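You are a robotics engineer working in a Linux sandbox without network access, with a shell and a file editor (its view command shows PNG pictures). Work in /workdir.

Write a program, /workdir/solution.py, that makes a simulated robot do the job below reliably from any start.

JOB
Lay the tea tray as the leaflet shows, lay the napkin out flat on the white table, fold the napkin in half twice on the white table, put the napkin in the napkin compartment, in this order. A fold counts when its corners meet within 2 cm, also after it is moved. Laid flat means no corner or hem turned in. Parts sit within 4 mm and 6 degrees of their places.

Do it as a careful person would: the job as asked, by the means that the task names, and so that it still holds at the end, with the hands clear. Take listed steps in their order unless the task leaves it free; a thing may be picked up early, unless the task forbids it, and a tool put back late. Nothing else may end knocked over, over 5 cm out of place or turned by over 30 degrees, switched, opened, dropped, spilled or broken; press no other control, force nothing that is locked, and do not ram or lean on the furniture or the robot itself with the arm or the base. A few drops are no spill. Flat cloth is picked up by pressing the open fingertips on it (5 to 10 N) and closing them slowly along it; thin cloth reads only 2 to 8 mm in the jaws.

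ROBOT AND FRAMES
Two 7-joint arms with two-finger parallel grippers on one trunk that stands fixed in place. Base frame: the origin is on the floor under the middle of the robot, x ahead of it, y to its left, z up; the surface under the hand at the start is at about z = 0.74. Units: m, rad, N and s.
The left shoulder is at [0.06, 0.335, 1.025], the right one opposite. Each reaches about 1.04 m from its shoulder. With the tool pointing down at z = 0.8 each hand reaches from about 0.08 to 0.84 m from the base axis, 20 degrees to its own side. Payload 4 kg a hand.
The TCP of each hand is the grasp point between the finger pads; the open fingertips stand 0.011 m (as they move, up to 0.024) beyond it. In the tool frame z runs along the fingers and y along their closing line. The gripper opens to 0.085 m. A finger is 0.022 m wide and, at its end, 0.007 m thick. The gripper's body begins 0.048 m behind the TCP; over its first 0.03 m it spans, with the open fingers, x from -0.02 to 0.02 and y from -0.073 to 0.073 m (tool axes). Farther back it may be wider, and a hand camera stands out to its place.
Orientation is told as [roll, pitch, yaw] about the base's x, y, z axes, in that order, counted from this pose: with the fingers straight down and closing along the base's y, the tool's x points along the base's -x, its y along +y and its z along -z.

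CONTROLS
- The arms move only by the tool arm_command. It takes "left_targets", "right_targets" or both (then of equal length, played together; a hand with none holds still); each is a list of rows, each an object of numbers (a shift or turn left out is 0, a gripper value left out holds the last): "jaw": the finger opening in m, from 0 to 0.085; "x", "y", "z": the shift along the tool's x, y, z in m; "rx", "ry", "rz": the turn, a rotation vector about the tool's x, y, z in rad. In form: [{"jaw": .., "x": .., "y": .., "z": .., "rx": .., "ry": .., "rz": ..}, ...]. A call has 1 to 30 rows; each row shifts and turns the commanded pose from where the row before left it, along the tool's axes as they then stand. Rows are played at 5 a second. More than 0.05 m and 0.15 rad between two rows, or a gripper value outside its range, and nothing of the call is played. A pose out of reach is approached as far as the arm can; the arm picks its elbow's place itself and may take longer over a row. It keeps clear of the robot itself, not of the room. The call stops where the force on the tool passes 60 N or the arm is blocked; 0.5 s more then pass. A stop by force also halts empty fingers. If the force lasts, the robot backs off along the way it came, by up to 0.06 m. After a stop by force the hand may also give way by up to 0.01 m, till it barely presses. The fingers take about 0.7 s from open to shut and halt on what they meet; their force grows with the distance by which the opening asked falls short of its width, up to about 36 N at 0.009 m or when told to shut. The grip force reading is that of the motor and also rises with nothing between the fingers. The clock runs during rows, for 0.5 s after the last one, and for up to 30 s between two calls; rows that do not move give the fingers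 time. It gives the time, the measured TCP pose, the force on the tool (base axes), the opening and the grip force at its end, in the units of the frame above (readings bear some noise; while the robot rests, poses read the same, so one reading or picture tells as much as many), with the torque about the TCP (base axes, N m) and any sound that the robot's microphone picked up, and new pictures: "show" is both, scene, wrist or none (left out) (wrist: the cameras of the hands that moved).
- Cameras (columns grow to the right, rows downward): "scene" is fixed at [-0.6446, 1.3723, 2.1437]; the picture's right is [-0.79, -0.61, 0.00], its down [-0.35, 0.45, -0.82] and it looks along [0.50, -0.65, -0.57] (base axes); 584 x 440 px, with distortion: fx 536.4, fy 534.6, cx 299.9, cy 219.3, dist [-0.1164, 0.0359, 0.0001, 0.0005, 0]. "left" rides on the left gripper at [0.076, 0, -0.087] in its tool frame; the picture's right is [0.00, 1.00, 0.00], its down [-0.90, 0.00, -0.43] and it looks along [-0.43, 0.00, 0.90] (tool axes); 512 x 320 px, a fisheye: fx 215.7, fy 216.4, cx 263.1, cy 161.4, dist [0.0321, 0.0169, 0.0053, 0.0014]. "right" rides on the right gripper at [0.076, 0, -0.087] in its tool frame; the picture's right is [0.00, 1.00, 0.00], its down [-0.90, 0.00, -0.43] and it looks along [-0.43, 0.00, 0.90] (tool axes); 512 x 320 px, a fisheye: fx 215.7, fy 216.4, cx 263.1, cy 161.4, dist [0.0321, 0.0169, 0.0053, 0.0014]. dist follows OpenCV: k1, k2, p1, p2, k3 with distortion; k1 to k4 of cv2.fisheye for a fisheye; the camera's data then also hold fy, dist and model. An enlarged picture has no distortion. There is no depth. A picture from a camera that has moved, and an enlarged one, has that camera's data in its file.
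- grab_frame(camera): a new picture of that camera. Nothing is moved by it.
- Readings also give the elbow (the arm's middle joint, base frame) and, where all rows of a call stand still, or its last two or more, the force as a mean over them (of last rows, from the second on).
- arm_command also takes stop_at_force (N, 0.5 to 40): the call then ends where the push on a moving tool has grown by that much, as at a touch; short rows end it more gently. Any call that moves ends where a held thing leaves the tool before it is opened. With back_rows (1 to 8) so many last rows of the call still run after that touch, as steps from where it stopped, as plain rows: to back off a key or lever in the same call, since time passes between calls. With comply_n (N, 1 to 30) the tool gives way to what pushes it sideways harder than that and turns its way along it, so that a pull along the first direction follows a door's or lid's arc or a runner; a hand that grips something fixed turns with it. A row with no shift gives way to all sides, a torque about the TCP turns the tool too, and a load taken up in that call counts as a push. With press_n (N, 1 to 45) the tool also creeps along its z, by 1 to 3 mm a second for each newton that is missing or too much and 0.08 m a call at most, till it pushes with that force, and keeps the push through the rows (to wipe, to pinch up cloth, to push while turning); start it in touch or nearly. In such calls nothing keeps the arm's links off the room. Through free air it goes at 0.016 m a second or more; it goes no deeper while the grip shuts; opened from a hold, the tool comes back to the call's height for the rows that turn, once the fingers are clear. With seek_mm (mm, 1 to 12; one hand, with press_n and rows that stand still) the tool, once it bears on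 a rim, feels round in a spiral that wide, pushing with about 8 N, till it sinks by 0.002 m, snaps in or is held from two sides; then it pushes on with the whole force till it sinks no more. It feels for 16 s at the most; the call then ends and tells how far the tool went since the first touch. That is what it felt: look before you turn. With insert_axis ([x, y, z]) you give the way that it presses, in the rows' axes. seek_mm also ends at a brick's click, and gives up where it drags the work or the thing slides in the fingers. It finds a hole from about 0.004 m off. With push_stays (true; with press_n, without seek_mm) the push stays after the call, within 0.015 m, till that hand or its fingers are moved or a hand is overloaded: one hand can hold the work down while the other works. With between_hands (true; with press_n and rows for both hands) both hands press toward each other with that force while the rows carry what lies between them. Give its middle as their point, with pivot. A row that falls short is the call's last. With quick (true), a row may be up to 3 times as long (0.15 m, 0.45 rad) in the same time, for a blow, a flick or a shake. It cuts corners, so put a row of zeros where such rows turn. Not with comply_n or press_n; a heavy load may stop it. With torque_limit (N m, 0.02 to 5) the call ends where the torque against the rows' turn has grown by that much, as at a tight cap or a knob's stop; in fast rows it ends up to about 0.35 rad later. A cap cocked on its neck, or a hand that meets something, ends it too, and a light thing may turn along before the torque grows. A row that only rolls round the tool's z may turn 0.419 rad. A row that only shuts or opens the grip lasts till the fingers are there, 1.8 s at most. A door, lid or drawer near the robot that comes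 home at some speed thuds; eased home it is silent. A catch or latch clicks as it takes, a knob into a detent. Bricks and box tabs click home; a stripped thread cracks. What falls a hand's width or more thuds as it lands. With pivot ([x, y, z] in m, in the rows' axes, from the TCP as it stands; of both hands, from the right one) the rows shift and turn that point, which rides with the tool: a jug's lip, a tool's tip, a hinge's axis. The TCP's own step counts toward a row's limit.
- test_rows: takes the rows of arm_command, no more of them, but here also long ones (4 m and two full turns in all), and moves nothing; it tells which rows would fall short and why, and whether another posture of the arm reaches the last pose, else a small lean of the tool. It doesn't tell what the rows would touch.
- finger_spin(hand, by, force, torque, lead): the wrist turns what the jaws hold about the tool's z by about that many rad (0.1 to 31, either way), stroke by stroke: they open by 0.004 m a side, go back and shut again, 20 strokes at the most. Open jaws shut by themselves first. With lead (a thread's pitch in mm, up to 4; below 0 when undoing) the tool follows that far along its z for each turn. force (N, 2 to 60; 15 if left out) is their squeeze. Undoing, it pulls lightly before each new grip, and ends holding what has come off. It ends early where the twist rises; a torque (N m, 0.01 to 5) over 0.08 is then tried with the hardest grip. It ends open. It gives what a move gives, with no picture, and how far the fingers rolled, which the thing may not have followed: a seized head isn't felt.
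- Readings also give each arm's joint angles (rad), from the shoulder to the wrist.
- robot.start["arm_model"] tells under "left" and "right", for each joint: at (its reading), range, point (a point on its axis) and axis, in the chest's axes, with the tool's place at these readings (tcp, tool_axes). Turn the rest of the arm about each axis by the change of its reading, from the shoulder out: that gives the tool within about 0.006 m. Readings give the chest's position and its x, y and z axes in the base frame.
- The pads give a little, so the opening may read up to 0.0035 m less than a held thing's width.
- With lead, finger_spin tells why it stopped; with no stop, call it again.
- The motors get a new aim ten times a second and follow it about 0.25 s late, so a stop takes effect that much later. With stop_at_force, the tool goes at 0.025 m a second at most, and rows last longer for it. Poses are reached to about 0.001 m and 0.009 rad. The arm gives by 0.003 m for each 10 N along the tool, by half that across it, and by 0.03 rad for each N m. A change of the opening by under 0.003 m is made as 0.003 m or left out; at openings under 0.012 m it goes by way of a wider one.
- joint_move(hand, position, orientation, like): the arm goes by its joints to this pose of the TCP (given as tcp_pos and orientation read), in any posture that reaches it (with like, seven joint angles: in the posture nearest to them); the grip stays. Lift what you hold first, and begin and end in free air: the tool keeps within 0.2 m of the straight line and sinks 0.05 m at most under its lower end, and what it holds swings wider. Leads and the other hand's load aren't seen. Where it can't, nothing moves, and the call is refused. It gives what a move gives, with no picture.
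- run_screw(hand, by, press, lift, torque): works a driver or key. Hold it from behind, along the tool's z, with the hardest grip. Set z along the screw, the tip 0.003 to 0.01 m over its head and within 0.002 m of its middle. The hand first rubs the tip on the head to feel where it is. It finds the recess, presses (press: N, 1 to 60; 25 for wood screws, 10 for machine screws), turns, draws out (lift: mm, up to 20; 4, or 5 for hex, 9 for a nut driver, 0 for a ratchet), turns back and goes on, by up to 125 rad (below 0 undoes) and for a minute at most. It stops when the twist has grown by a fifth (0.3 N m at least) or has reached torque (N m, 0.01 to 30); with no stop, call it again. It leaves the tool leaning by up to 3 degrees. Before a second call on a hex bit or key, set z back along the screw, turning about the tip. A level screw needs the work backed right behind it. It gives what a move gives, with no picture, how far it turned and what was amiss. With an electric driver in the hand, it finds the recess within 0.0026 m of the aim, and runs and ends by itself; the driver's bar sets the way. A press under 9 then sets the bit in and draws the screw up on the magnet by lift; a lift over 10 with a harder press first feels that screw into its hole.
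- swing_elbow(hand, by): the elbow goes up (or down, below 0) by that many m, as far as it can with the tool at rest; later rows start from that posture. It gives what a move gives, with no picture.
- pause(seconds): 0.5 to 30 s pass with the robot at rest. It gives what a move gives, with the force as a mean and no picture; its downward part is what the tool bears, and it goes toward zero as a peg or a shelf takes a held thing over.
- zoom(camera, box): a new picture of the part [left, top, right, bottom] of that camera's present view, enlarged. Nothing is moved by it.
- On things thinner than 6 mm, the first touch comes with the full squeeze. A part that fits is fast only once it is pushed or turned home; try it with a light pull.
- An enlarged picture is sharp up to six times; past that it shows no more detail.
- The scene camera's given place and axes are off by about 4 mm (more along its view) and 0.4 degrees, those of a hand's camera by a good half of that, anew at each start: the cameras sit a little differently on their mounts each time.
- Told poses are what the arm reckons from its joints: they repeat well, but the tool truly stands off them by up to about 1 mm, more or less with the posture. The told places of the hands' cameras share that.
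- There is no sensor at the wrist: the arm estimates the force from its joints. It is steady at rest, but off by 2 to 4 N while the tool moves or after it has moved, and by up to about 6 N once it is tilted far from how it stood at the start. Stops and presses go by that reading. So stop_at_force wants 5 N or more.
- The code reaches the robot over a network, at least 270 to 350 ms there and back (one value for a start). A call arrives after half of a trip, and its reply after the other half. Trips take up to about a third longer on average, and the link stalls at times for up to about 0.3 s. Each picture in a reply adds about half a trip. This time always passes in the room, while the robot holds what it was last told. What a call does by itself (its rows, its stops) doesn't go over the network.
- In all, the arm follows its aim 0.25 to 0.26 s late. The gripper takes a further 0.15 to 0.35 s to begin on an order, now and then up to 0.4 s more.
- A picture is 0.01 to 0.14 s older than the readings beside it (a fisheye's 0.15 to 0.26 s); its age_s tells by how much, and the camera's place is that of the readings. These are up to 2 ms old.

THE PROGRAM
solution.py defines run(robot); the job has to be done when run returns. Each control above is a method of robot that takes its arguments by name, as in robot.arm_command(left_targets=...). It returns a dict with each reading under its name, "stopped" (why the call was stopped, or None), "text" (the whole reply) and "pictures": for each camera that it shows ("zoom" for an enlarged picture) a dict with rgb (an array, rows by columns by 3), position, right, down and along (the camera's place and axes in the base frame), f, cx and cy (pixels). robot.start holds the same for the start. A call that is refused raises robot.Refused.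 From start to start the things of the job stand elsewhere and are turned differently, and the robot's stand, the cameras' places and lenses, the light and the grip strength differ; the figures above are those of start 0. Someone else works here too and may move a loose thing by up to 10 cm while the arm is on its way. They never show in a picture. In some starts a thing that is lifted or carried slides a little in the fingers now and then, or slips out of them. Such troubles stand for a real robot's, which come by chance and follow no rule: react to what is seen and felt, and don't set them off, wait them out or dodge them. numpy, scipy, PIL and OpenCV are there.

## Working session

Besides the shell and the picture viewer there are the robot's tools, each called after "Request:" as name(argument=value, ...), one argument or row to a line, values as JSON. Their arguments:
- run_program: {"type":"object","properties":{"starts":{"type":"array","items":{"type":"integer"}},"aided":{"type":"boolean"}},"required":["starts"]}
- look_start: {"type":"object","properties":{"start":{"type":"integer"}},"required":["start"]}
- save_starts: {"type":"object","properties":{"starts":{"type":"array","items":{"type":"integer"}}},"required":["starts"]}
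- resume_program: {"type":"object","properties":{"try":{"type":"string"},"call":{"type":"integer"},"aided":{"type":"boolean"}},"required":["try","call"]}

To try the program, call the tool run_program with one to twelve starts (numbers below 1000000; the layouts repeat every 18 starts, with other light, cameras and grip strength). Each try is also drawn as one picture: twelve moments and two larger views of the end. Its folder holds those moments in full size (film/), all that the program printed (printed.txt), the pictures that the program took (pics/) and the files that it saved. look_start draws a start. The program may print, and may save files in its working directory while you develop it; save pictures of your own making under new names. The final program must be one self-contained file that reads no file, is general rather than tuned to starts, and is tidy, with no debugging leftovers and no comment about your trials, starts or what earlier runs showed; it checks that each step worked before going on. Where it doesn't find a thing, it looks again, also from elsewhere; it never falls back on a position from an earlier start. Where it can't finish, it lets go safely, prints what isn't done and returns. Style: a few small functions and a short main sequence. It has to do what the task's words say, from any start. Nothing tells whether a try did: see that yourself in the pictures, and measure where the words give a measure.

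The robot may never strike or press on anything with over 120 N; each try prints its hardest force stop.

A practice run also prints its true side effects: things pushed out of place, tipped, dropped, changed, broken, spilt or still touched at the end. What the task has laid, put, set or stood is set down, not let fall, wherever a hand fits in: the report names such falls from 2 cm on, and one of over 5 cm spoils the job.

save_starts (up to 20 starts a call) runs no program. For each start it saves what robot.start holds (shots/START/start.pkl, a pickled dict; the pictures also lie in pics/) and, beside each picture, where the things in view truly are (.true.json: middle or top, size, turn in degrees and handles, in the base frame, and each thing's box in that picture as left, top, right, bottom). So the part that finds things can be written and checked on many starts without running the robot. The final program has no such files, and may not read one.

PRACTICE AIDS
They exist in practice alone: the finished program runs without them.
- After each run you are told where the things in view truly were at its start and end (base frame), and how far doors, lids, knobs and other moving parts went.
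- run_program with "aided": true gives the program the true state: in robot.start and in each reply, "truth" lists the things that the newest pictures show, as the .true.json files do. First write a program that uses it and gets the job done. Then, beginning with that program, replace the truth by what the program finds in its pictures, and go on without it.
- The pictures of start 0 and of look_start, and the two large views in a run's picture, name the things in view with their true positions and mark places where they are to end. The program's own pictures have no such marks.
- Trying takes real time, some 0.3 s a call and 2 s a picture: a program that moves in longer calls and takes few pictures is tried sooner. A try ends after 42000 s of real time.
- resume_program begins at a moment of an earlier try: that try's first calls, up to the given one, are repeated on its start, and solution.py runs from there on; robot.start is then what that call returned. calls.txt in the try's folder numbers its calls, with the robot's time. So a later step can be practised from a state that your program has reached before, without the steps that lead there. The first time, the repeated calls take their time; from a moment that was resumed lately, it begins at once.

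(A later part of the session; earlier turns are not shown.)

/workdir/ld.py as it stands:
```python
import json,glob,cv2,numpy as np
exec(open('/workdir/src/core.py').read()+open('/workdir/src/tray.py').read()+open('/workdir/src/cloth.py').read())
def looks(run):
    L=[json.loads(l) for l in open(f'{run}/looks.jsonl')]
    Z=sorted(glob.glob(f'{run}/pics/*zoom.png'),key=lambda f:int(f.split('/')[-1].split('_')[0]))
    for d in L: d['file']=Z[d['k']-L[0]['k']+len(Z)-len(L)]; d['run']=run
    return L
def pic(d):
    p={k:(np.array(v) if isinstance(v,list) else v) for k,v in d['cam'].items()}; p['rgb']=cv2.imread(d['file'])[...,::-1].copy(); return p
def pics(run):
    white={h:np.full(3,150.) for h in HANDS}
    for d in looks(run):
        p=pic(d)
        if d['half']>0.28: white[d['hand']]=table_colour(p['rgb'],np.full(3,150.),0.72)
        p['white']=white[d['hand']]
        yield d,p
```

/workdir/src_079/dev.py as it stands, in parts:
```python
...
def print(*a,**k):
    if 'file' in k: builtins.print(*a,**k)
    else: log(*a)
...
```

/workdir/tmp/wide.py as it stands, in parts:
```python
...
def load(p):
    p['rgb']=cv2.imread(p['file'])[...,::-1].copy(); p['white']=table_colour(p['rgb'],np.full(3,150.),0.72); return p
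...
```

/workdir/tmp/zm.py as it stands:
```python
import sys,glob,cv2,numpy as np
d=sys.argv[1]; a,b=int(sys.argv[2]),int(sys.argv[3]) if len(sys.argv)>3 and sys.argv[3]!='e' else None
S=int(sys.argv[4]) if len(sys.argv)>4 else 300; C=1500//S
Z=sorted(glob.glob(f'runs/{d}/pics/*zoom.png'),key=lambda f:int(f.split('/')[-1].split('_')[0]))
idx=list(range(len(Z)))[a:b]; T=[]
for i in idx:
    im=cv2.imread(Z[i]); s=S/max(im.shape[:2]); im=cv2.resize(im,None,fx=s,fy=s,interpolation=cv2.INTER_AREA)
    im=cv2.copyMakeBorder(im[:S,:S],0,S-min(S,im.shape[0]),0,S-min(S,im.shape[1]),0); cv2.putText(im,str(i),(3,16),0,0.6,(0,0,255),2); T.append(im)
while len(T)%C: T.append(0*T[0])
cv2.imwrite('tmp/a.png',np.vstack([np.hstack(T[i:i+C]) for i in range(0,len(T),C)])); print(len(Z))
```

Request:
run_program(
  starts=[212,213,214,215,216,217,218,219,220,221],
)

```text
start 212: the program ran to its end; ended at 500 s after 239 calls; force stops 0; side effects: none; picture: runs/080_start212/film.png
truly, at the start (base frame, m): coaster middle [0.329, -0.363, 0.748], turned -114.0 degrees; teacup middle [0.715, -0.354, 0.773], turned -164.0 degrees; teacup cover middle [0.391, -0.474, 0.753], turned 169.0 degrees; sugar pot middle [0.52, -0.403, 0.761], turned 62.0 degrees; sugar pot lid middle [0.422, -0.603, 0.753], turned 0.0 degrees; creamer middle [0.501, -0.56, 0.766], turned 145.0 degrees; napkin middle [0.494, 0.122, 0.758], its own corners [[0.535, 0.169, 0.741], [0.501, 0.224, 0.741], [0.412, 0.097, 0.741], [0.596, 0.047, 0.741]], 26% lying open; white table top [0.595, 0.02, 0.74], turned 90.0 degrees; napkin compartment top [0.395, -0.18, 0.746], turned -90.0 degrees; tea tray middle [0.455, -0.18, 0.749], turned -90.0 degrees
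truly, at the end (base frame, m): coaster middle [0.558, -0.253, 0.754], turned -115.0 degrees; teacup middle [0.559, -0.252, 0.788], turned -164.0 degrees; teacup cover middle [0.559, -0.252, 0.828], turned 169.0 degrees; sugar pot middle [0.559, -0.177, 0.767], turned 61.0 degrees; sugar pot lid middle [0.558, -0.177, 0.795], turned 0.0 degrees; creamer middle [0.539, -0.097, 0.765], turned -31.0 degrees; napkin middle [0.494, 0.122, 0.758], its own corners [[0.535, 0.169, 0.741], [0.501, 0.224, 0.741], [0.412, 0.097, 0.741], [0.596, 0.047, 0.741]], 26% lying open; white table top [0.595, 0.02, 0.74], turned 90.0 degrees; napkin compartment top [0.395, -0.18, 0.746], turned -90.0 degrees; tea tray middle [0.455, -0.18, 0.749], turned -90.0 degrees; leaflet middle [0.78, -0.065, 0.873], turned -99.0 degrees
Laying the creamer: the creamer is not where it was
Laying the creamer: the creamer is not where it was
Laying the creamer: the creamer is not where it was
Laying the creamer: the creamer has been moved
Laying the creamer: the creamer is not where it was
Laying the creamer: the fingers met something on the way to the creamer
Laying the creamer: the fingers met something on the way to the creamer
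Laying the creamer: the creamer has been moved
Stopped, as the creamer could not be laid. Not done: lay the tea tray; lay the napkin flat, fold it twice and put it in its compartment; check the tray

start 213: the program ran to its end; ended at 1193 s after 469 calls; force stops 0; side effects: none; picture: runs/080_start213/film.png
truly, at the start (base frame, m): coaster middle [0.424, -0.34, 0.748], turned 112.0 degrees; teacup middle [0.603, -0.312, 0.773], turned -99.0 degrees; teacup cover middle [0.551, -0.484, 0.753], turned 41.0 degrees; sugar pot middle [0.701, -0.327, 0.761], turned -15.0 degrees; sugar pot lid middle [0.701, -0.433, 0.753], turned -28.0 degrees; creamer middle [0.518, -0.315, 0.766], turned 140.0 degrees; napkin middle [0.578, 0.247, 0.758], its own corners [[0.629, 0.277, 0.741], [0.56, 0.322, 0.755], [0.515, 0.309, 0.741], [0.614, 0.234, 0.741]], 20% lying open; white table top [0.695, 0.07, 0.74], turned 90.0 degrees; napkin compartment top [0.495, -0.13, 0.746], turned -90.0 degrees; tea tray middle [0.555, -0.13, 0.749], turned -90.0 degrees
truly, at the end (base frame, m): coaster middle [0.659, -0.202, 0.754], turned 112.0 degrees; teacup middle [0.659, -0.201, 0.788], turned -98.0 degrees; teacup cover middle [0.66, -0.2, 0.828], turned 41.0 degrees; sugar pot middle [0.658, -0.124, 0.767], turned -15.0 degrees; sugar pot lid middle [0.658, -0.125, 0.795], turned -29.0 degrees; creamer middle [0.659, -0.054, 0.772], turned -89.0 degrees; napkin middle [0.482, -0.128, 0.754], its own corners [[0.433, -0.056, 0.747], [0.429, -0.059, 0.747], [0.431, -0.056, 0.753], [0.432, -0.057, 0.748]], 23% lying open; white table top [0.695, 0.07, 0.74], turned 90.0 degrees; napkin compartment top [0.494, -0.13, 0.746], turned -90.0 degrees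; tea tray middle [0.555, -0.13, 0.749], turned -90.0 degrees; leaflet middle [0.879, 0.0, 0.873], turned -77.0 degrees
Spreading the napkin: the left hand has no proper hold of the napkin
The tray is laid and the folded napkin lies in its compartment.

start 214: the program ran to its end; ended at 614 s after 276 calls; force stops 0; side effects: none; picture: runs/080_start214/film.png
truly, at the start (base frame, m): coaster middle [0.471, -0.326, 0.748], turned 103.0 degrees; teacup middle [0.582, -0.317, 0.773], turned 12.0 degrees; teacup cover middle [0.507, -0.417, 0.753], turned 174.0 degrees; sugar pot middle [0.663, -0.356, 0.761], turned -98.0 degrees; sugar pot lid middle [0.595, -0.467, 0.753], turned -114.0 degrees; creamer middle [0.78, -0.431, 0.766], turned -38.0 degrees; napkin middle [0.634, 0.155, 0.755], its own corners [[0.666, 0.203, 0.741], [0.605, 0.235, 0.749], [0.527, 0.135, 0.747], [0.718, 0.156, 0.762]], 25% lying open; white table top [0.745, 0.07, 0.74], turned 90.0 degrees; napkin compartment top [0.545, -0.13, 0.746], turned -90.0 degrees; tea tray middle [0.605, -0.13, 0.749], turned -90.0 degrees
truly, at the end (base frame, m): coaster middle [0.71, -0.201, 0.754], turned 97.0 degrees; teacup middle [0.709, -0.202, 0.788], turned 13.0 degrees; teacup cover middle [0.708, -0.202, 0.828], turned 174.0 degrees; sugar pot middle [0.709, -0.125, 0.767], turned -98.0 degrees; sugar pot lid middle [0.709, -0.125, 0.795], turned -114.0 degrees; creamer middle [0.708, -0.055, 0.772], turned -90.0 degrees; napkin middle [0.519, -0.122, 0.753], its own corners [[0.477, -0.051, 0.747], [0.471, -0.056, 0.748], [0.468, -0.059, 0.749], [0.476, -0.056, 0.747]], 22% lying open; white table top [0.745, 0.07, 0.74], turned 90.0 degrees; napkin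 compartment top [0.545, -0.13, 0.746], turned -90.0 degrees; tea tray middle [0.605, -0.13, 0.749], turned -90.0 degrees; leaflet middle [0.94, 0.004, 0.873], turned -96.0 degrees
Laying the coaster: the coaster is not where it was
The tray is laid and the folded napkin lies in its compartment.

start 215: the program ran to its end; ended at 1590 s after 605 calls; force stops 0; side effects: none; picture: runs/080_start215/film.png
truly, at the start (base frame, m): coaster middle [0.601, -0.39, 0.748], turned -48.0 degrees; teacup middle [0.701, -0.354, 0.773], turned 56.0 degrees; teacup cover middle [0.369, -0.523, 0.753], turned -150.0 degrees; sugar pot middle [0.499, -0.523, 0.761], turned 130.0 degrees; sugar pot lid middle [0.466, -0.412, 0.753], turned 128.0 degrees; creamer middle [0.366, -0.32, 0.766], turned -59.0 degrees; napkin middle [0.48, 0.237, 0.758], its own corners [[0.52, 0.267, 0.741], [0.474, 0.325, 0.751], [0.38, 0.253, 0.741], [0.564, 0.208, 0.743]], 22% lying open; white table top [0.645, 0.07, 0.74], turned 90.0 degrees; napkin compartment top [0.445, -0.13, 0.746], turned -90.0 degrees; tea tray middle [0.505, -0.13, 0.749], turned -90.0 degrees; leaflet middle [0.816, -0.032, 0.873], turned -94.0 degrees
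truly, at the end (base frame, m): coaster middle [0.608, -0.202, 0.754], turned -48.0 degrees; teacup middle [0.61, -0.202, 0.788], turned 55.0 degrees; teacup cover middle [0.61, -0.202, 0.828], turned -152.0 degrees; sugar pot middle [0.608, -0.125, 0.767], turned 131.0 degrees; sugar pot lid middle [0.608, -0.126, 0.795], turned 128.0 degrees; creamer middle [0.607, -0.057, 0.772], turned -89.0 degrees; napkin middle [0.428, -0.135, 0.751], its own corners [[0.376, -0.063, 0.748], [0.367, -0.072, 0.75], [0.369, -0.074, 0.751], [0.373, -0.072, 0.749]], 26% lying open; white table top [0.645, 0.07, 0.74], turned 90.0 degrees; napkin compartment top [0.444, -0.13, 0.746], turned -90.0 degrees; tea tray middle [0.505, -0.13, 0.749], turned -90.0 degrees; leaflet middle [0.816, -0.032, 0.873], turned -94.0 degrees
Laying the teacup cover: the teacup cover is not where it was
Folding and stowing the napkin: the corners of the folded napkin do not meet
The tray is laid and the folded napkin lies in its compartment.

start 216: the program ran to its end; ended at 2240 s after 818 calls; force stops 0; side effects: none; picture: runs/080_start216/film.png
truly, at the start (base frame, m): coaster middle [0.31, -0.322, 0.748], turned 69.0 degrees; teacup middle [0.455, -0.35, 0.773], turned 64.0 degrees; teacup cover middle [0.455, -0.486, 0.753], turned 114.0 degrees; sugar pot middle [0.655, -0.3, 0.761], turned -74.0 degrees; sugar pot lid middle [0.302, -0.48, 0.753], turned 175.0 degrees; creamer middle [0.635, -0.384, 0.766], turned 82.0 degrees; napkin middle [0.447, 0.116, 0.761], its own corners [[0.492, 0.134, 0.741], [0.442, 0.212, 0.745], [0.367, 0.141, 0.741], [0.504, 0.073, 0.741]], 21% lying open; white table top [0.595, 0.07, 0.74], turned 90.0 degrees; napkin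 compartment top [0.395, -0.13, 0.746], turned -90.0 degrees; tea tray middle [0.455, -0.13, 0.749], turned -90.0 degrees; leaflet middle [0.773, 0.061, 0.873], turned -95.0 degrees
truly, at the end (base frame, m): coaster middle [0.56, -0.201, 0.754], turned 129.0 degrees; teacup middle [0.56, -0.202, 0.788], turned 64.0 degrees; teacup cover middle [0.561, -0.202, 0.828], turned 114.0 degrees; sugar pot middle [0.558, -0.125, 0.767], turned -74.0 degrees; sugar pot lid middle [0.558, -0.126, 0.795], turned 175.0 degrees; creamer middle [0.558, -0.056, 0.772], turned -90.0 degrees; napkin middle [0.387, -0.135, 0.749], its own corners [[0.328, -0.069, 0.75], [0.333, -0.064, 0.75], [0.324, -0.07, 0.748], [0.324, -0.074, 0.747]], 26% lying open; white table top [0.595, 0.07, 0.74], turned 90.0 degrees; napkin compartment top [0.394, -0.13, 0.746], turned -90.0 degrees; tea tray middle [0.455, -0.13, 0.749], turned -90.0 degrees; leaflet middle [0.773, 0.061, 0.873], turned -95.0 degrees
Folding and stowing the napkin: the napkin is not in view
Folding and stowing the napkin: the corners of the folded napkin do not meet
The tray is laid and the folded napkin lies in its compartment.

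start 217: the program ran to its end; ended at 1196 s after 462 calls; force stops 0; side effects: none; picture: runs/080_start217/film.png
truly, at the start (base frame, m): coaster middle [0.567, -0.6, 0.748], turned -93.0 degrees; teacup middle [0.569, -0.435, 0.773], turned -3.0 degrees; teacup cover middle [0.773, -0.37, 0.753], turned 66.0 degrees; sugar pot middle [0.772, -0.468, 0.761], turned 69.0 degrees; sugar pot lid middle [0.459, -0.358, 0.753], turned 23.0 degrees; creamer middle [0.488, -0.432, 0.766], turned -80.0 degrees; napkin middle [0.568, 0.082, 0.759], its own corners [[0.606, 0.104, 0.741], [0.562, 0.174, 0.755], [0.485, 0.065, 0.741], [0.655, 0.055, 0.754]], 23% lying open; white table top [0.745, 0.02, 0.74], turned 90.0 degrees; napkin compartment top [0.545, -0.18, 0.746], turned -90.0 degrees; tea tray middle [0.605, -0.18, 0.749], turned -90.0 degrees
truly, at the end (base frame, m): coaster middle [0.71, -0.252, 0.754], turned -72.0 degrees; teacup middle [0.711, -0.252, 0.788], turned -3.0 degrees; teacup cover middle [0.71, -0.251, 0.828], turned 66.0 degrees; sugar pot middle [0.708, -0.178, 0.767], turned 69.0 degrees; sugar pot lid middle [0.709, -0.178, 0.795], turned 23.0 degrees; creamer middle [0.709, -0.105, 0.772], turned -91.0 degrees; napkin middle [0.529, -0.177, 0.753], its own corners [[0.485, -0.111, 0.749], [0.484, -0.105, 0.749], [0.48, -0.111, 0.753], [0.485, -0.11, 0.748]], 23% lying open; white table top [0.745, 0.02, 0.74], turned 90.0 degrees; napkin compartment top [0.545, -0.18, 0.746], turned -90.0 degrees; tea tray middle [0.605, -0.18, 0.749], turned -90.0 degrees; leaflet middle [0.957, -0.146, 0.873], turned -91.0 degrees
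Spreading the napkin: the left hand could not take a corner
The tray is laid and the folded napkin lies in its compartment.

start 218: the program ran to its end; ended at 1238 s after 446 calls; force stops 0; side effects: none; picture: runs/080_start218/film.png
truly, at the start (base frame, m): coaster middle [0.547, -0.357, 0.748], turned -9.0 degrees; teacup middle [0.65, -0.443, 0.773], turned 155.0 degrees; teacup cover middle [0.483, -0.519, 0.753], turned 31.0 degrees; sugar pot middle [0.875, -0.331, 0.761], turned -6.0 degrees; sugar pot lid middle [0.605, -0.556, 0.753], turned -175.0 degrees; creamer middle [0.759, -0.413, 0.766], turned -24.0 degrees; napkin middle [0.585, 0.082, 0.758], its own corners [[0.624, 0.098, 0.741], [0.577, 0.166, 0.744], [0.513, 0.071, 0.763], [0.655, 0.009, 0.741]], 23% lying open; white table top [0.695, 0.02, 0.74], turned 90.0 degrees; napkin compartment top [0.495, -0.18, 0.746], turned -90.0 degrees; tea tray middle [0.555, -0.18, 0.749], turned -90.0 degrees
truly, at the end (base frame, m): coaster middle [0.659, -0.252, 0.754], turned -10.0 degrees; teacup middle [0.659, -0.253, 0.788], turned 150.0 degrees; teacup cover middle [0.659, -0.253, 0.828], turned 31.0 degrees; sugar pot middle [0.658, -0.176, 0.767], turned -56.0 degrees; sugar pot lid middle [0.659, -0.177, 0.795], turned -175.0 degrees; creamer middle [0.659, -0.107, 0.772], turned -90.0 degrees; napkin middle [0.483, -0.177, 0.752], its own corners [[0.43, -0.106, 0.747], [0.43, -0.114, 0.747], [0.425, -0.111, 0.751], [0.43, -0.106, 0.75]], 26% lying open; white table top [0.695, 0.02, 0.74], turned 90.0 degrees; napkin compartment top [0.495, -0.18, 0.746], turned -90.0 degrees; tea tray middle [0.555, -0.18, 0.749], turned -90.0 degrees; leaflet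 middle [0.891, -0.06, 0.873], turned -80.0 degrees
Spreading the napkin: stopped in row 1 (left hand): the held thing left the tool; the commanded pose is now the measured one
The tray is laid and the folded napkin lies in its compartment.

start 219: the program ran to its end; ended at 1502 s after 548 calls; force stops 0; side effects: none; picture: runs/080_start219/film.png
truly, at the start (base frame, m): coaster middle [0.467, -0.528, 0.748], turned -74.0 degrees; teacup middle [0.689, -0.342, 0.773], turned -92.0 degrees; teacup cover middle [0.527, -0.423, 0.753], turned 123.0 degrees; sugar pot middle [0.817, -0.382, 0.761], turned -69.0 degrees; sugar pot lid middle [0.581, -0.314, 0.753], turned 122.0 degrees; creamer middle [0.686, -0.474, 0.766], turned -137.0 degrees; napkin middle [0.533, 0.193, 0.757], its own corners [[0.596, 0.203, 0.741], [0.561, 0.266, 0.755], [0.448, 0.284, 0.744], [0.58, 0.165, 0.741]], 22% lying open; white table top [0.745, 0.07, 0.74], turned 90.0 degrees; napkin compartment top [0.545, -0.13, 0.746], turned -90.0 degrees; tea tray middle [0.605, -0.13, 0.749], turned -90.0 degrees
truly, at the end (base frame, m): coaster middle [0.708, -0.202, 0.754], turned -74.0 degrees; teacup middle [0.709, -0.201, 0.788], turned -92.0 degrees; teacup cover middle [0.709, -0.202, 0.828], turned 122.0 degrees; sugar pot middle [0.709, -0.127, 0.767], turned -128.0 degrees; sugar pot lid middle [0.709, -0.127, 0.795], turned 122.0 degrees; creamer middle [0.709, -0.056, 0.772], turned -89.0 degrees; napkin middle [0.525, -0.13, 0.754], its own corners [[0.475, -0.053, 0.747], [0.474, -0.07, 0.747], [0.472, -0.061, 0.758], [0.473, -0.061, 0.752]], 24% lying open; white table top [0.745, 0.07, 0.74], turned 90.0 degrees; napkin compartment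 top [0.545, -0.13, 0.746], turned -90.0 degrees; tea tray middle [0.605, -0.13, 0.749], turned -90.0 degrees; leaflet middle [0.894, -0.096, 0.873], turned -88.0 degrees
Folding and stowing the napkin: the corners of the folded napkin do not meet
Spreading the napkin: the right hand did not get to its place
The tray is laid and the folded napkin lies in its compartment.

start 220: the program ran to its end; ended at 677 s after 284 calls; force stops 0; side effects: none; picture: runs/080_start220/film.png
truly, at the start (base frame, m): coaster middle [0.405, -0.452, 0.748], turned 19.0 degrees; teacup middle [0.485, -0.381, 0.773], turned 88.0 degrees; teacup cover middle [0.544, -0.584, 0.753], turned -167.0 degrees; sugar pot middle [0.667, -0.355, 0.761], turned -56.0 degrees; sugar pot lid middle [0.629, -0.443, 0.753], turned 61.0 degrees; creamer middle [0.726, -0.475, 0.766], turned 172.0 degrees; napkin middle [0.47, 0.114, 0.755], its own corners [[0.527, 0.142, 0.741], [0.562, 0.179, 0.754], [0.421, 0.19, 0.741], [0.51, 0.068, 0.741]], 24% lying open; white table top [0.695, 0.02, 0.74], turned 90.0 degrees; napkin compartment top [0.495, -0.18, 0.746], turned -90.0 degrees; tea tray middle [0.555, -0.18, 0.749], turned -90.0 degrees
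truly, at the end (base frame, m): coaster middle [0.659, -0.252, 0.754], turned 19.0 degrees; teacup middle [0.66, -0.252, 0.788], turned 89.0 degrees; teacup cover middle [0.66, -0.252, 0.828], turned -167.0 degrees; sugar pot middle [0.658, -0.176, 0.767], turned -57.0 degrees; sugar pot lid middle [0.658, -0.176, 0.795], turned 61.0 degrees; creamer middle [0.658, -0.105, 0.772], turned -90.0 degrees; napkin middle [0.477, -0.181, 0.755], its own corners [[0.429, -0.103, 0.747], [0.428, -0.111, 0.747], [0.425, -0.113, 0.752], [0.425, -0.11, 0.751]], 24% lying open; white table top [0.695, 0.02, 0.74], turned 90.0 degrees; napkin compartment top [0.494, -0.18, 0.746], turned -90.0 degrees; tea tray middle [0.555, -0.18, 0.749], turned -90.0 degrees; leaflet middle [0.882, -0.079, 0.873], turned -98.0 degrees
The tray is laid and the folded napkin lies in its compartment.

start 221: the program ran to its end; ended at 1647 s after 632 calls; force stops 0; side effects: none; picture: runs/080_start221/film.png
truly, at the start (base frame, m): coaster middle [0.348, -0.352, 0.748], turned 33.0 degrees; teacup middle [0.452, -0.306, 0.773], turned 22.0 degrees; teacup cover middle [0.317, -0.481, 0.753], turned -88.0 degrees; sugar pot middle [0.55, -0.309, 0.761], turned -9.0 degrees; sugar pot lid middle [0.614, -0.463, 0.753], turned 15.0 degrees; creamer middle [0.39, -0.471, 0.766], turned -130.0 degrees; napkin middle [0.411, 0.18, 0.762], its own corners [[0.465, 0.207, 0.741], [0.393, 0.261, 0.753], [0.35, 0.23, 0.741], [0.453, 0.183, 0.77]], 19% lying open; white table top [0.595, 0.07, 0.74], turned 90.0 degrees; napkin compartment top [0.395, -0.13, 0.746], turned -90.0 degrees; tea tray middle [0.455, -0.13, 0.749], turned -90.0 degrees; leaflet middle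 [0.791, -0.004, 0.873], turned -81.0 degrees
truly, at the end (base frame, m): coaster middle [0.558, -0.203, 0.754], turned 33.0 degrees; teacup middle [0.559, -0.202, 0.788], turned 22.0 degrees; teacup cover middle [0.559, -0.203, 0.828], turned -88.0 degrees; sugar pot middle [0.558, -0.126, 0.767], turned -9.0 degrees; sugar pot lid middle [0.558, -0.126, 0.795], turned 16.0 degrees; creamer middle [0.56, -0.056, 0.772], turned -90.0 degrees; napkin middle [0.379, -0.124, 0.751], its own corners [[0.324, -0.057, 0.748], [0.322, -0.058, 0.747], [0.321, -0.059, 0.753], [0.329, -0.052, 0.747]], 25% lying open; white table top [0.595, 0.07, 0.74], turned 90.0 degrees; napkin compartment top [0.394, -0.13, 0.746], turned -90.0 degrees; tea tray middle [0.455, -0.13, 0.749], turned -90.0 degrees; leaflet middle [0.791, -0.004, 0.873], turned -81.0 degrees
Spreading the napkin: the napkin is out of a hand's reach
The tray is laid and the folded napkin lies in its compartment.
```

```bash
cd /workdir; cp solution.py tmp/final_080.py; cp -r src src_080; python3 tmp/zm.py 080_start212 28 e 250
```

```text
86
```

View /workdir/tmp/a.png

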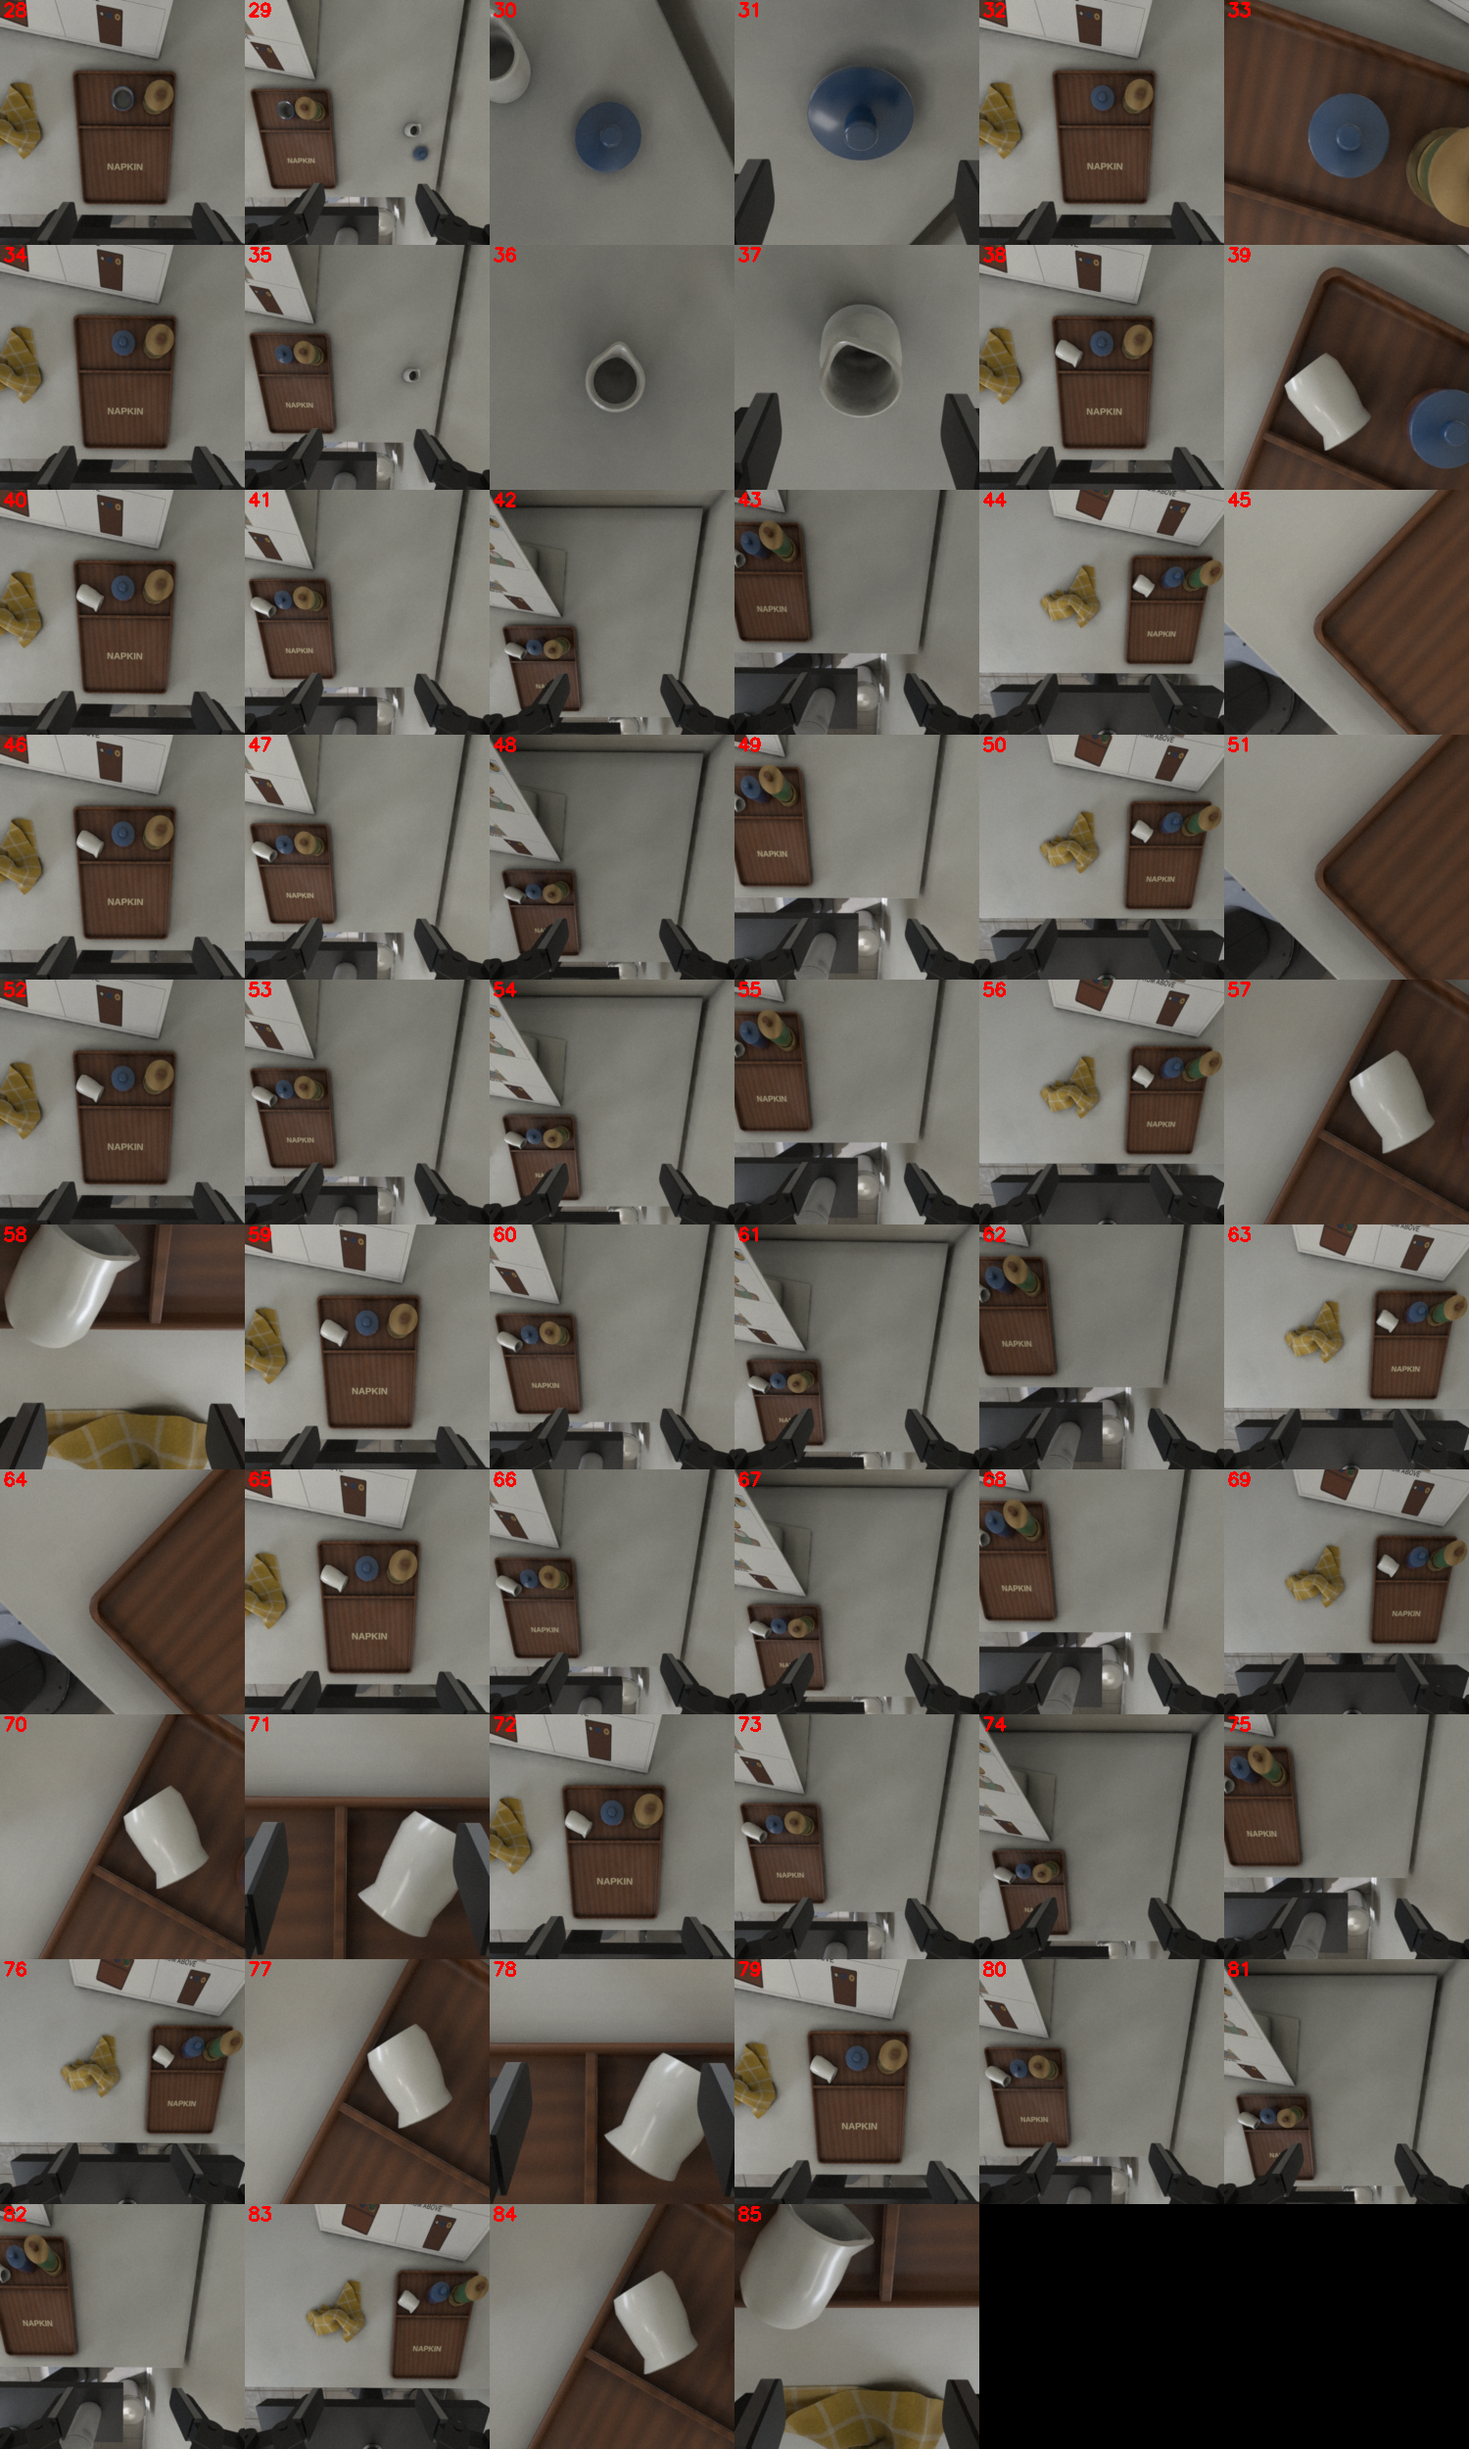

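```bash
cd /workdir && grep -n zoom runs/080_start212/calls.txt | sed -n 36,40p; sed -n 112,135p runs/080_start212/calls.txt; cat src/t2.py src/t3.py; python3 - <<'EOF'
import json,glob
for f in glob.glob('/workdir/shots/14/pics/*scene.true.json'):
    for t in json.load(open(f))['things']:
        if t['name']=='creamer': print(t)
EOF
```

```text
112:112 252.4 s zoom
114:114 254.9 s zoom
116:116 258.1 s zoom
126:126 287.3 s zoom
128:128 290.3 s zoom
112 252.4 s zoom
113 254.6 s arm_command
114 254.9 s zoom
115 257.8 s arm_command
116 258.1 s zoom
117 261.9 s arm_command
118 264.0 s arm_command
119 270.8 s arm_command
120 275.4 s arm_command
121 276.4 s arm_command
122 280.4 s arm_command
123 282.2 s arm_command
124 284.4 s arm_command
125 286.9 s arm_command
126 287.3 s zoom
127 289.9 s arm_command
128 290.3 s zoom
129 292.2 s arm_command
130 292.6 s zoom
131 294.9 s arm_command
132 295.2 s zoom
133 297.1 s arm_command
134 297.4 s zoom
135 301.1 s arm_command
def _joints(s,r,rows,**k):
    if 'right' in rows:
        q=s.last['right_joint angles']; p=s.pose('right')
        log('   J t',s.last['time'],np.round(q,2).tolist(),'p',np.round(p.p,2).tolist(),'yaw-mid %.2f'%(p.yaw-mid_yaw('right',p)),'tilt',np.round(p.tilt,2).tolist(),'span %.2f'%norm(arm_span('right',p)),'elbow',np.round(s.last['right_elbow'],2).tolist(),'wall %.2f'%(s.last['right_elbow'][1]-WALL[0]))
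hook(Rig,'play',after=_joints)
hook(Tray,'bring',before=lambda s,part,*a: log('BRING',part.name))
def run(robot):
    rig=Rig(robot)
    rig.settle()
    rig.go('left',Pose(np.array([0.42,0.5,1.05]),np.pi,jaw=0.085))
    try:
        tray=Tray(rig)
        for part in PARTS: tray.lay(part)
        tray_note(rig,tray)
    except Setback as e: log('SETBACK',e)
def run(robot):
    rig=Rig(robot)
    rep(rig,'resumed',['right'])
    log(rig.last['text'][:1500])
    rig.reply=rig.robot.grab_frame(camera='right')
    for n in ('creamer','tea tray','coaster'): log(tr(rig,n))
{'name': 'creamer', 'centre': [0.501, -0.56, 0.766], 'size': [0.04, 0.04, 0.052], 'yaw': 145.0, 'tilt': 0, 'foot_top_z': [0.74, 0.792], 'box': [357, 141, 373, 165]}
```

```bash
cd /workdir; cmp solution.py tmp/final_080.py && echo same; wc solution.py; ls runs | tail -15
```

```text
same
 1375  9191 72656 solution.py
079_start207
079_start208
079_start209
079_start210
079_start211
080_start212
080_start213
080_start214
080_start215
080_start216
080_start217
080_start218
080_start219
080_start220
080_start221
```

```bash
cd /workdir; cat tmp/zm.py; echo ------; cat tmp/wide.py; echo -----; ls runs/080_start213 runs/080_start213/film; ls runs/080_start213/pics | wc -l; for s in 212 213 214 215 216 217 218 219 220 221; do echo "== $s"; tail -n 12 runs/080_start$s/printed.txt; done
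```

```text
import sys,glob,cv2,numpy as np
d=sys.argv[1]; a,b=int(sys.argv[2]),int(sys.argv[3]) if len(sys.argv)>3 and sys.argv[3]!='e' else None
S=int(sys.argv[4]) if len(sys.argv)>4 else 300; C=1500//S
Z=sorted(glob.glob(f'runs/{d}/pics/*zoom.png'),key=lambda f:int(f.split('/')[-1].split('_')[0]))
idx=list(range(len(Z)))[a:b]; T=[]
for i in idx:
    im=cv2.imread(Z[i]); s=S/max(im.shape[:2]); im=cv2.resize(im,None,fx=s,fy=s,interpolation=cv2.INTER_AREA)
    im=cv2.copyMakeBorder(im[:S,:S],0,S-min(S,im.shape[0]),0,S-min(S,im.shape[1]),0); cv2.putText(im,str(i),(3,16),0,0.6,(0,0,255),2); T.append(im)
while len(T)%C: T.append(0*T[0])
cv2.imwrite('tmp/a.png',np.vstack([np.hstack(T[i:i+C]) for i in range(0,len(T),C)])); print(len(Z))
------
import sys,glob,json,cv2,numpy as np
from ld import *
def zooms(d):
    Z=sorted(glob.glob(f'runs/{d}/pics/*zoom.png'),key=lambda f:int(f.split('/')[-1].split('_')[0]))
    for i,f in enumerate(Z):
        p={k:(np.array(v) if isinstance(v,list) else v) for k,v in json.load(open(f[:-3]+'json')).items()}; p['file']=f; yield i,p
def load(p):
    p['rgb']=cv2.imread(p['file'])[...,::-1].copy(); p['white']=table_colour(p['rgb'],np.full(3,150.),0.72); return p
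if __name__=='__main__':
    T=[]
    for i,p in zooms(sys.argv[1]):
        if p['position'][2]>1.19 and p['position'][1]>0 and p['f']<330:
            pl=Plan(load(p),p['position'][:2],0.27,0.742,0.003); im=np.ascontiguousarray(np.clip(pl.colours()[::-1,::-1,::-1]*190,0,255).astype(np.uint8))
            try: s='%.2f'%Cloth(Plan(p,p['position'][:2],0.33,0.742)).share
            except Setback: s='-'
            cv2.putText(im,f'{i} {s}',(2,14),0,0.5,(0,0,255),1); T.append(im)
    T=T[:72]
    while len(T)%9: T.append(0*T[0])
    cv2.imwrite('tmp/a.png',np.vstack([np.hstack(T[i:i+9]) for i in range(0,len(T),9)]))
-----
runs/080_start213:
calls.txt
film
film.png
pics
printed.txt
solution.py

runs/080_start213/film:
00_0s.png
01_43s.png
02_84s.png
03_125s.png
04_179s.png
05_260s.png
06_412s.png
07_575s.png
08_750s.png
09_886s.png
10_1043s.png
11_1193s.png
234
== 212
Laying the creamer: the creamer is not where it was
Laying the creamer: the creamer is not where it was
Laying the creamer: the creamer is not where it was
Laying the creamer: the creamer has been moved
Laying the creamer: the creamer is not where it was
Laying the creamer: the fingers met something on the way to the creamer
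Laying the creamer: the fingers met something on the way to the creamer
Laying the creamer: the creamer has been moved
Stopped, as the creamer could not be laid. Not done: lay the tea tray; lay the napkin flat, fold it twice and put it in its compartment; check the tray
== 213
Spreading the napkin: the left hand has no proper hold of the napkin
The tray is laid and the folded napkin lies in its compartment.
== 214
Laying the coaster: the coaster is not where it was
The tray is laid and the folded napkin lies in its compartment.
== 215
Laying the teacup cover: the teacup cover is not where it was
Folding and stowing the napkin: the corners of the folded napkin do not meet
The tray is laid and the folded napkin lies in its compartment.
== 216
Folding and stowing the napkin: the napkin is not in view
Folding and stowing the napkin: the corners of the folded napkin do not meet
The tray is laid and the folded napkin lies in its compartment.
== 217
Spreading the napkin: the left hand could not take a corner
The tray is laid and the folded napkin lies in its compartment.
== 218
Spreading the napkin: stopped in row 1 (left hand): the held thing left the tool; the commanded pose is now the measured one
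The tray is laid and the folded napkin lies in its compartment.
== 219
Folding and stowing the napkin: the corners of the folded napkin do not meet
Spreading the napkin: the right hand did not get to its place
The tray is laid and the folded napkin lies in its compartment.
== 220
The tray is laid and the folded napkin lies in its compartment.
== 221
Spreading the napkin: the napkin is out of a hand's reach
The tray is laid and the folded napkin lies in its compartment.
```

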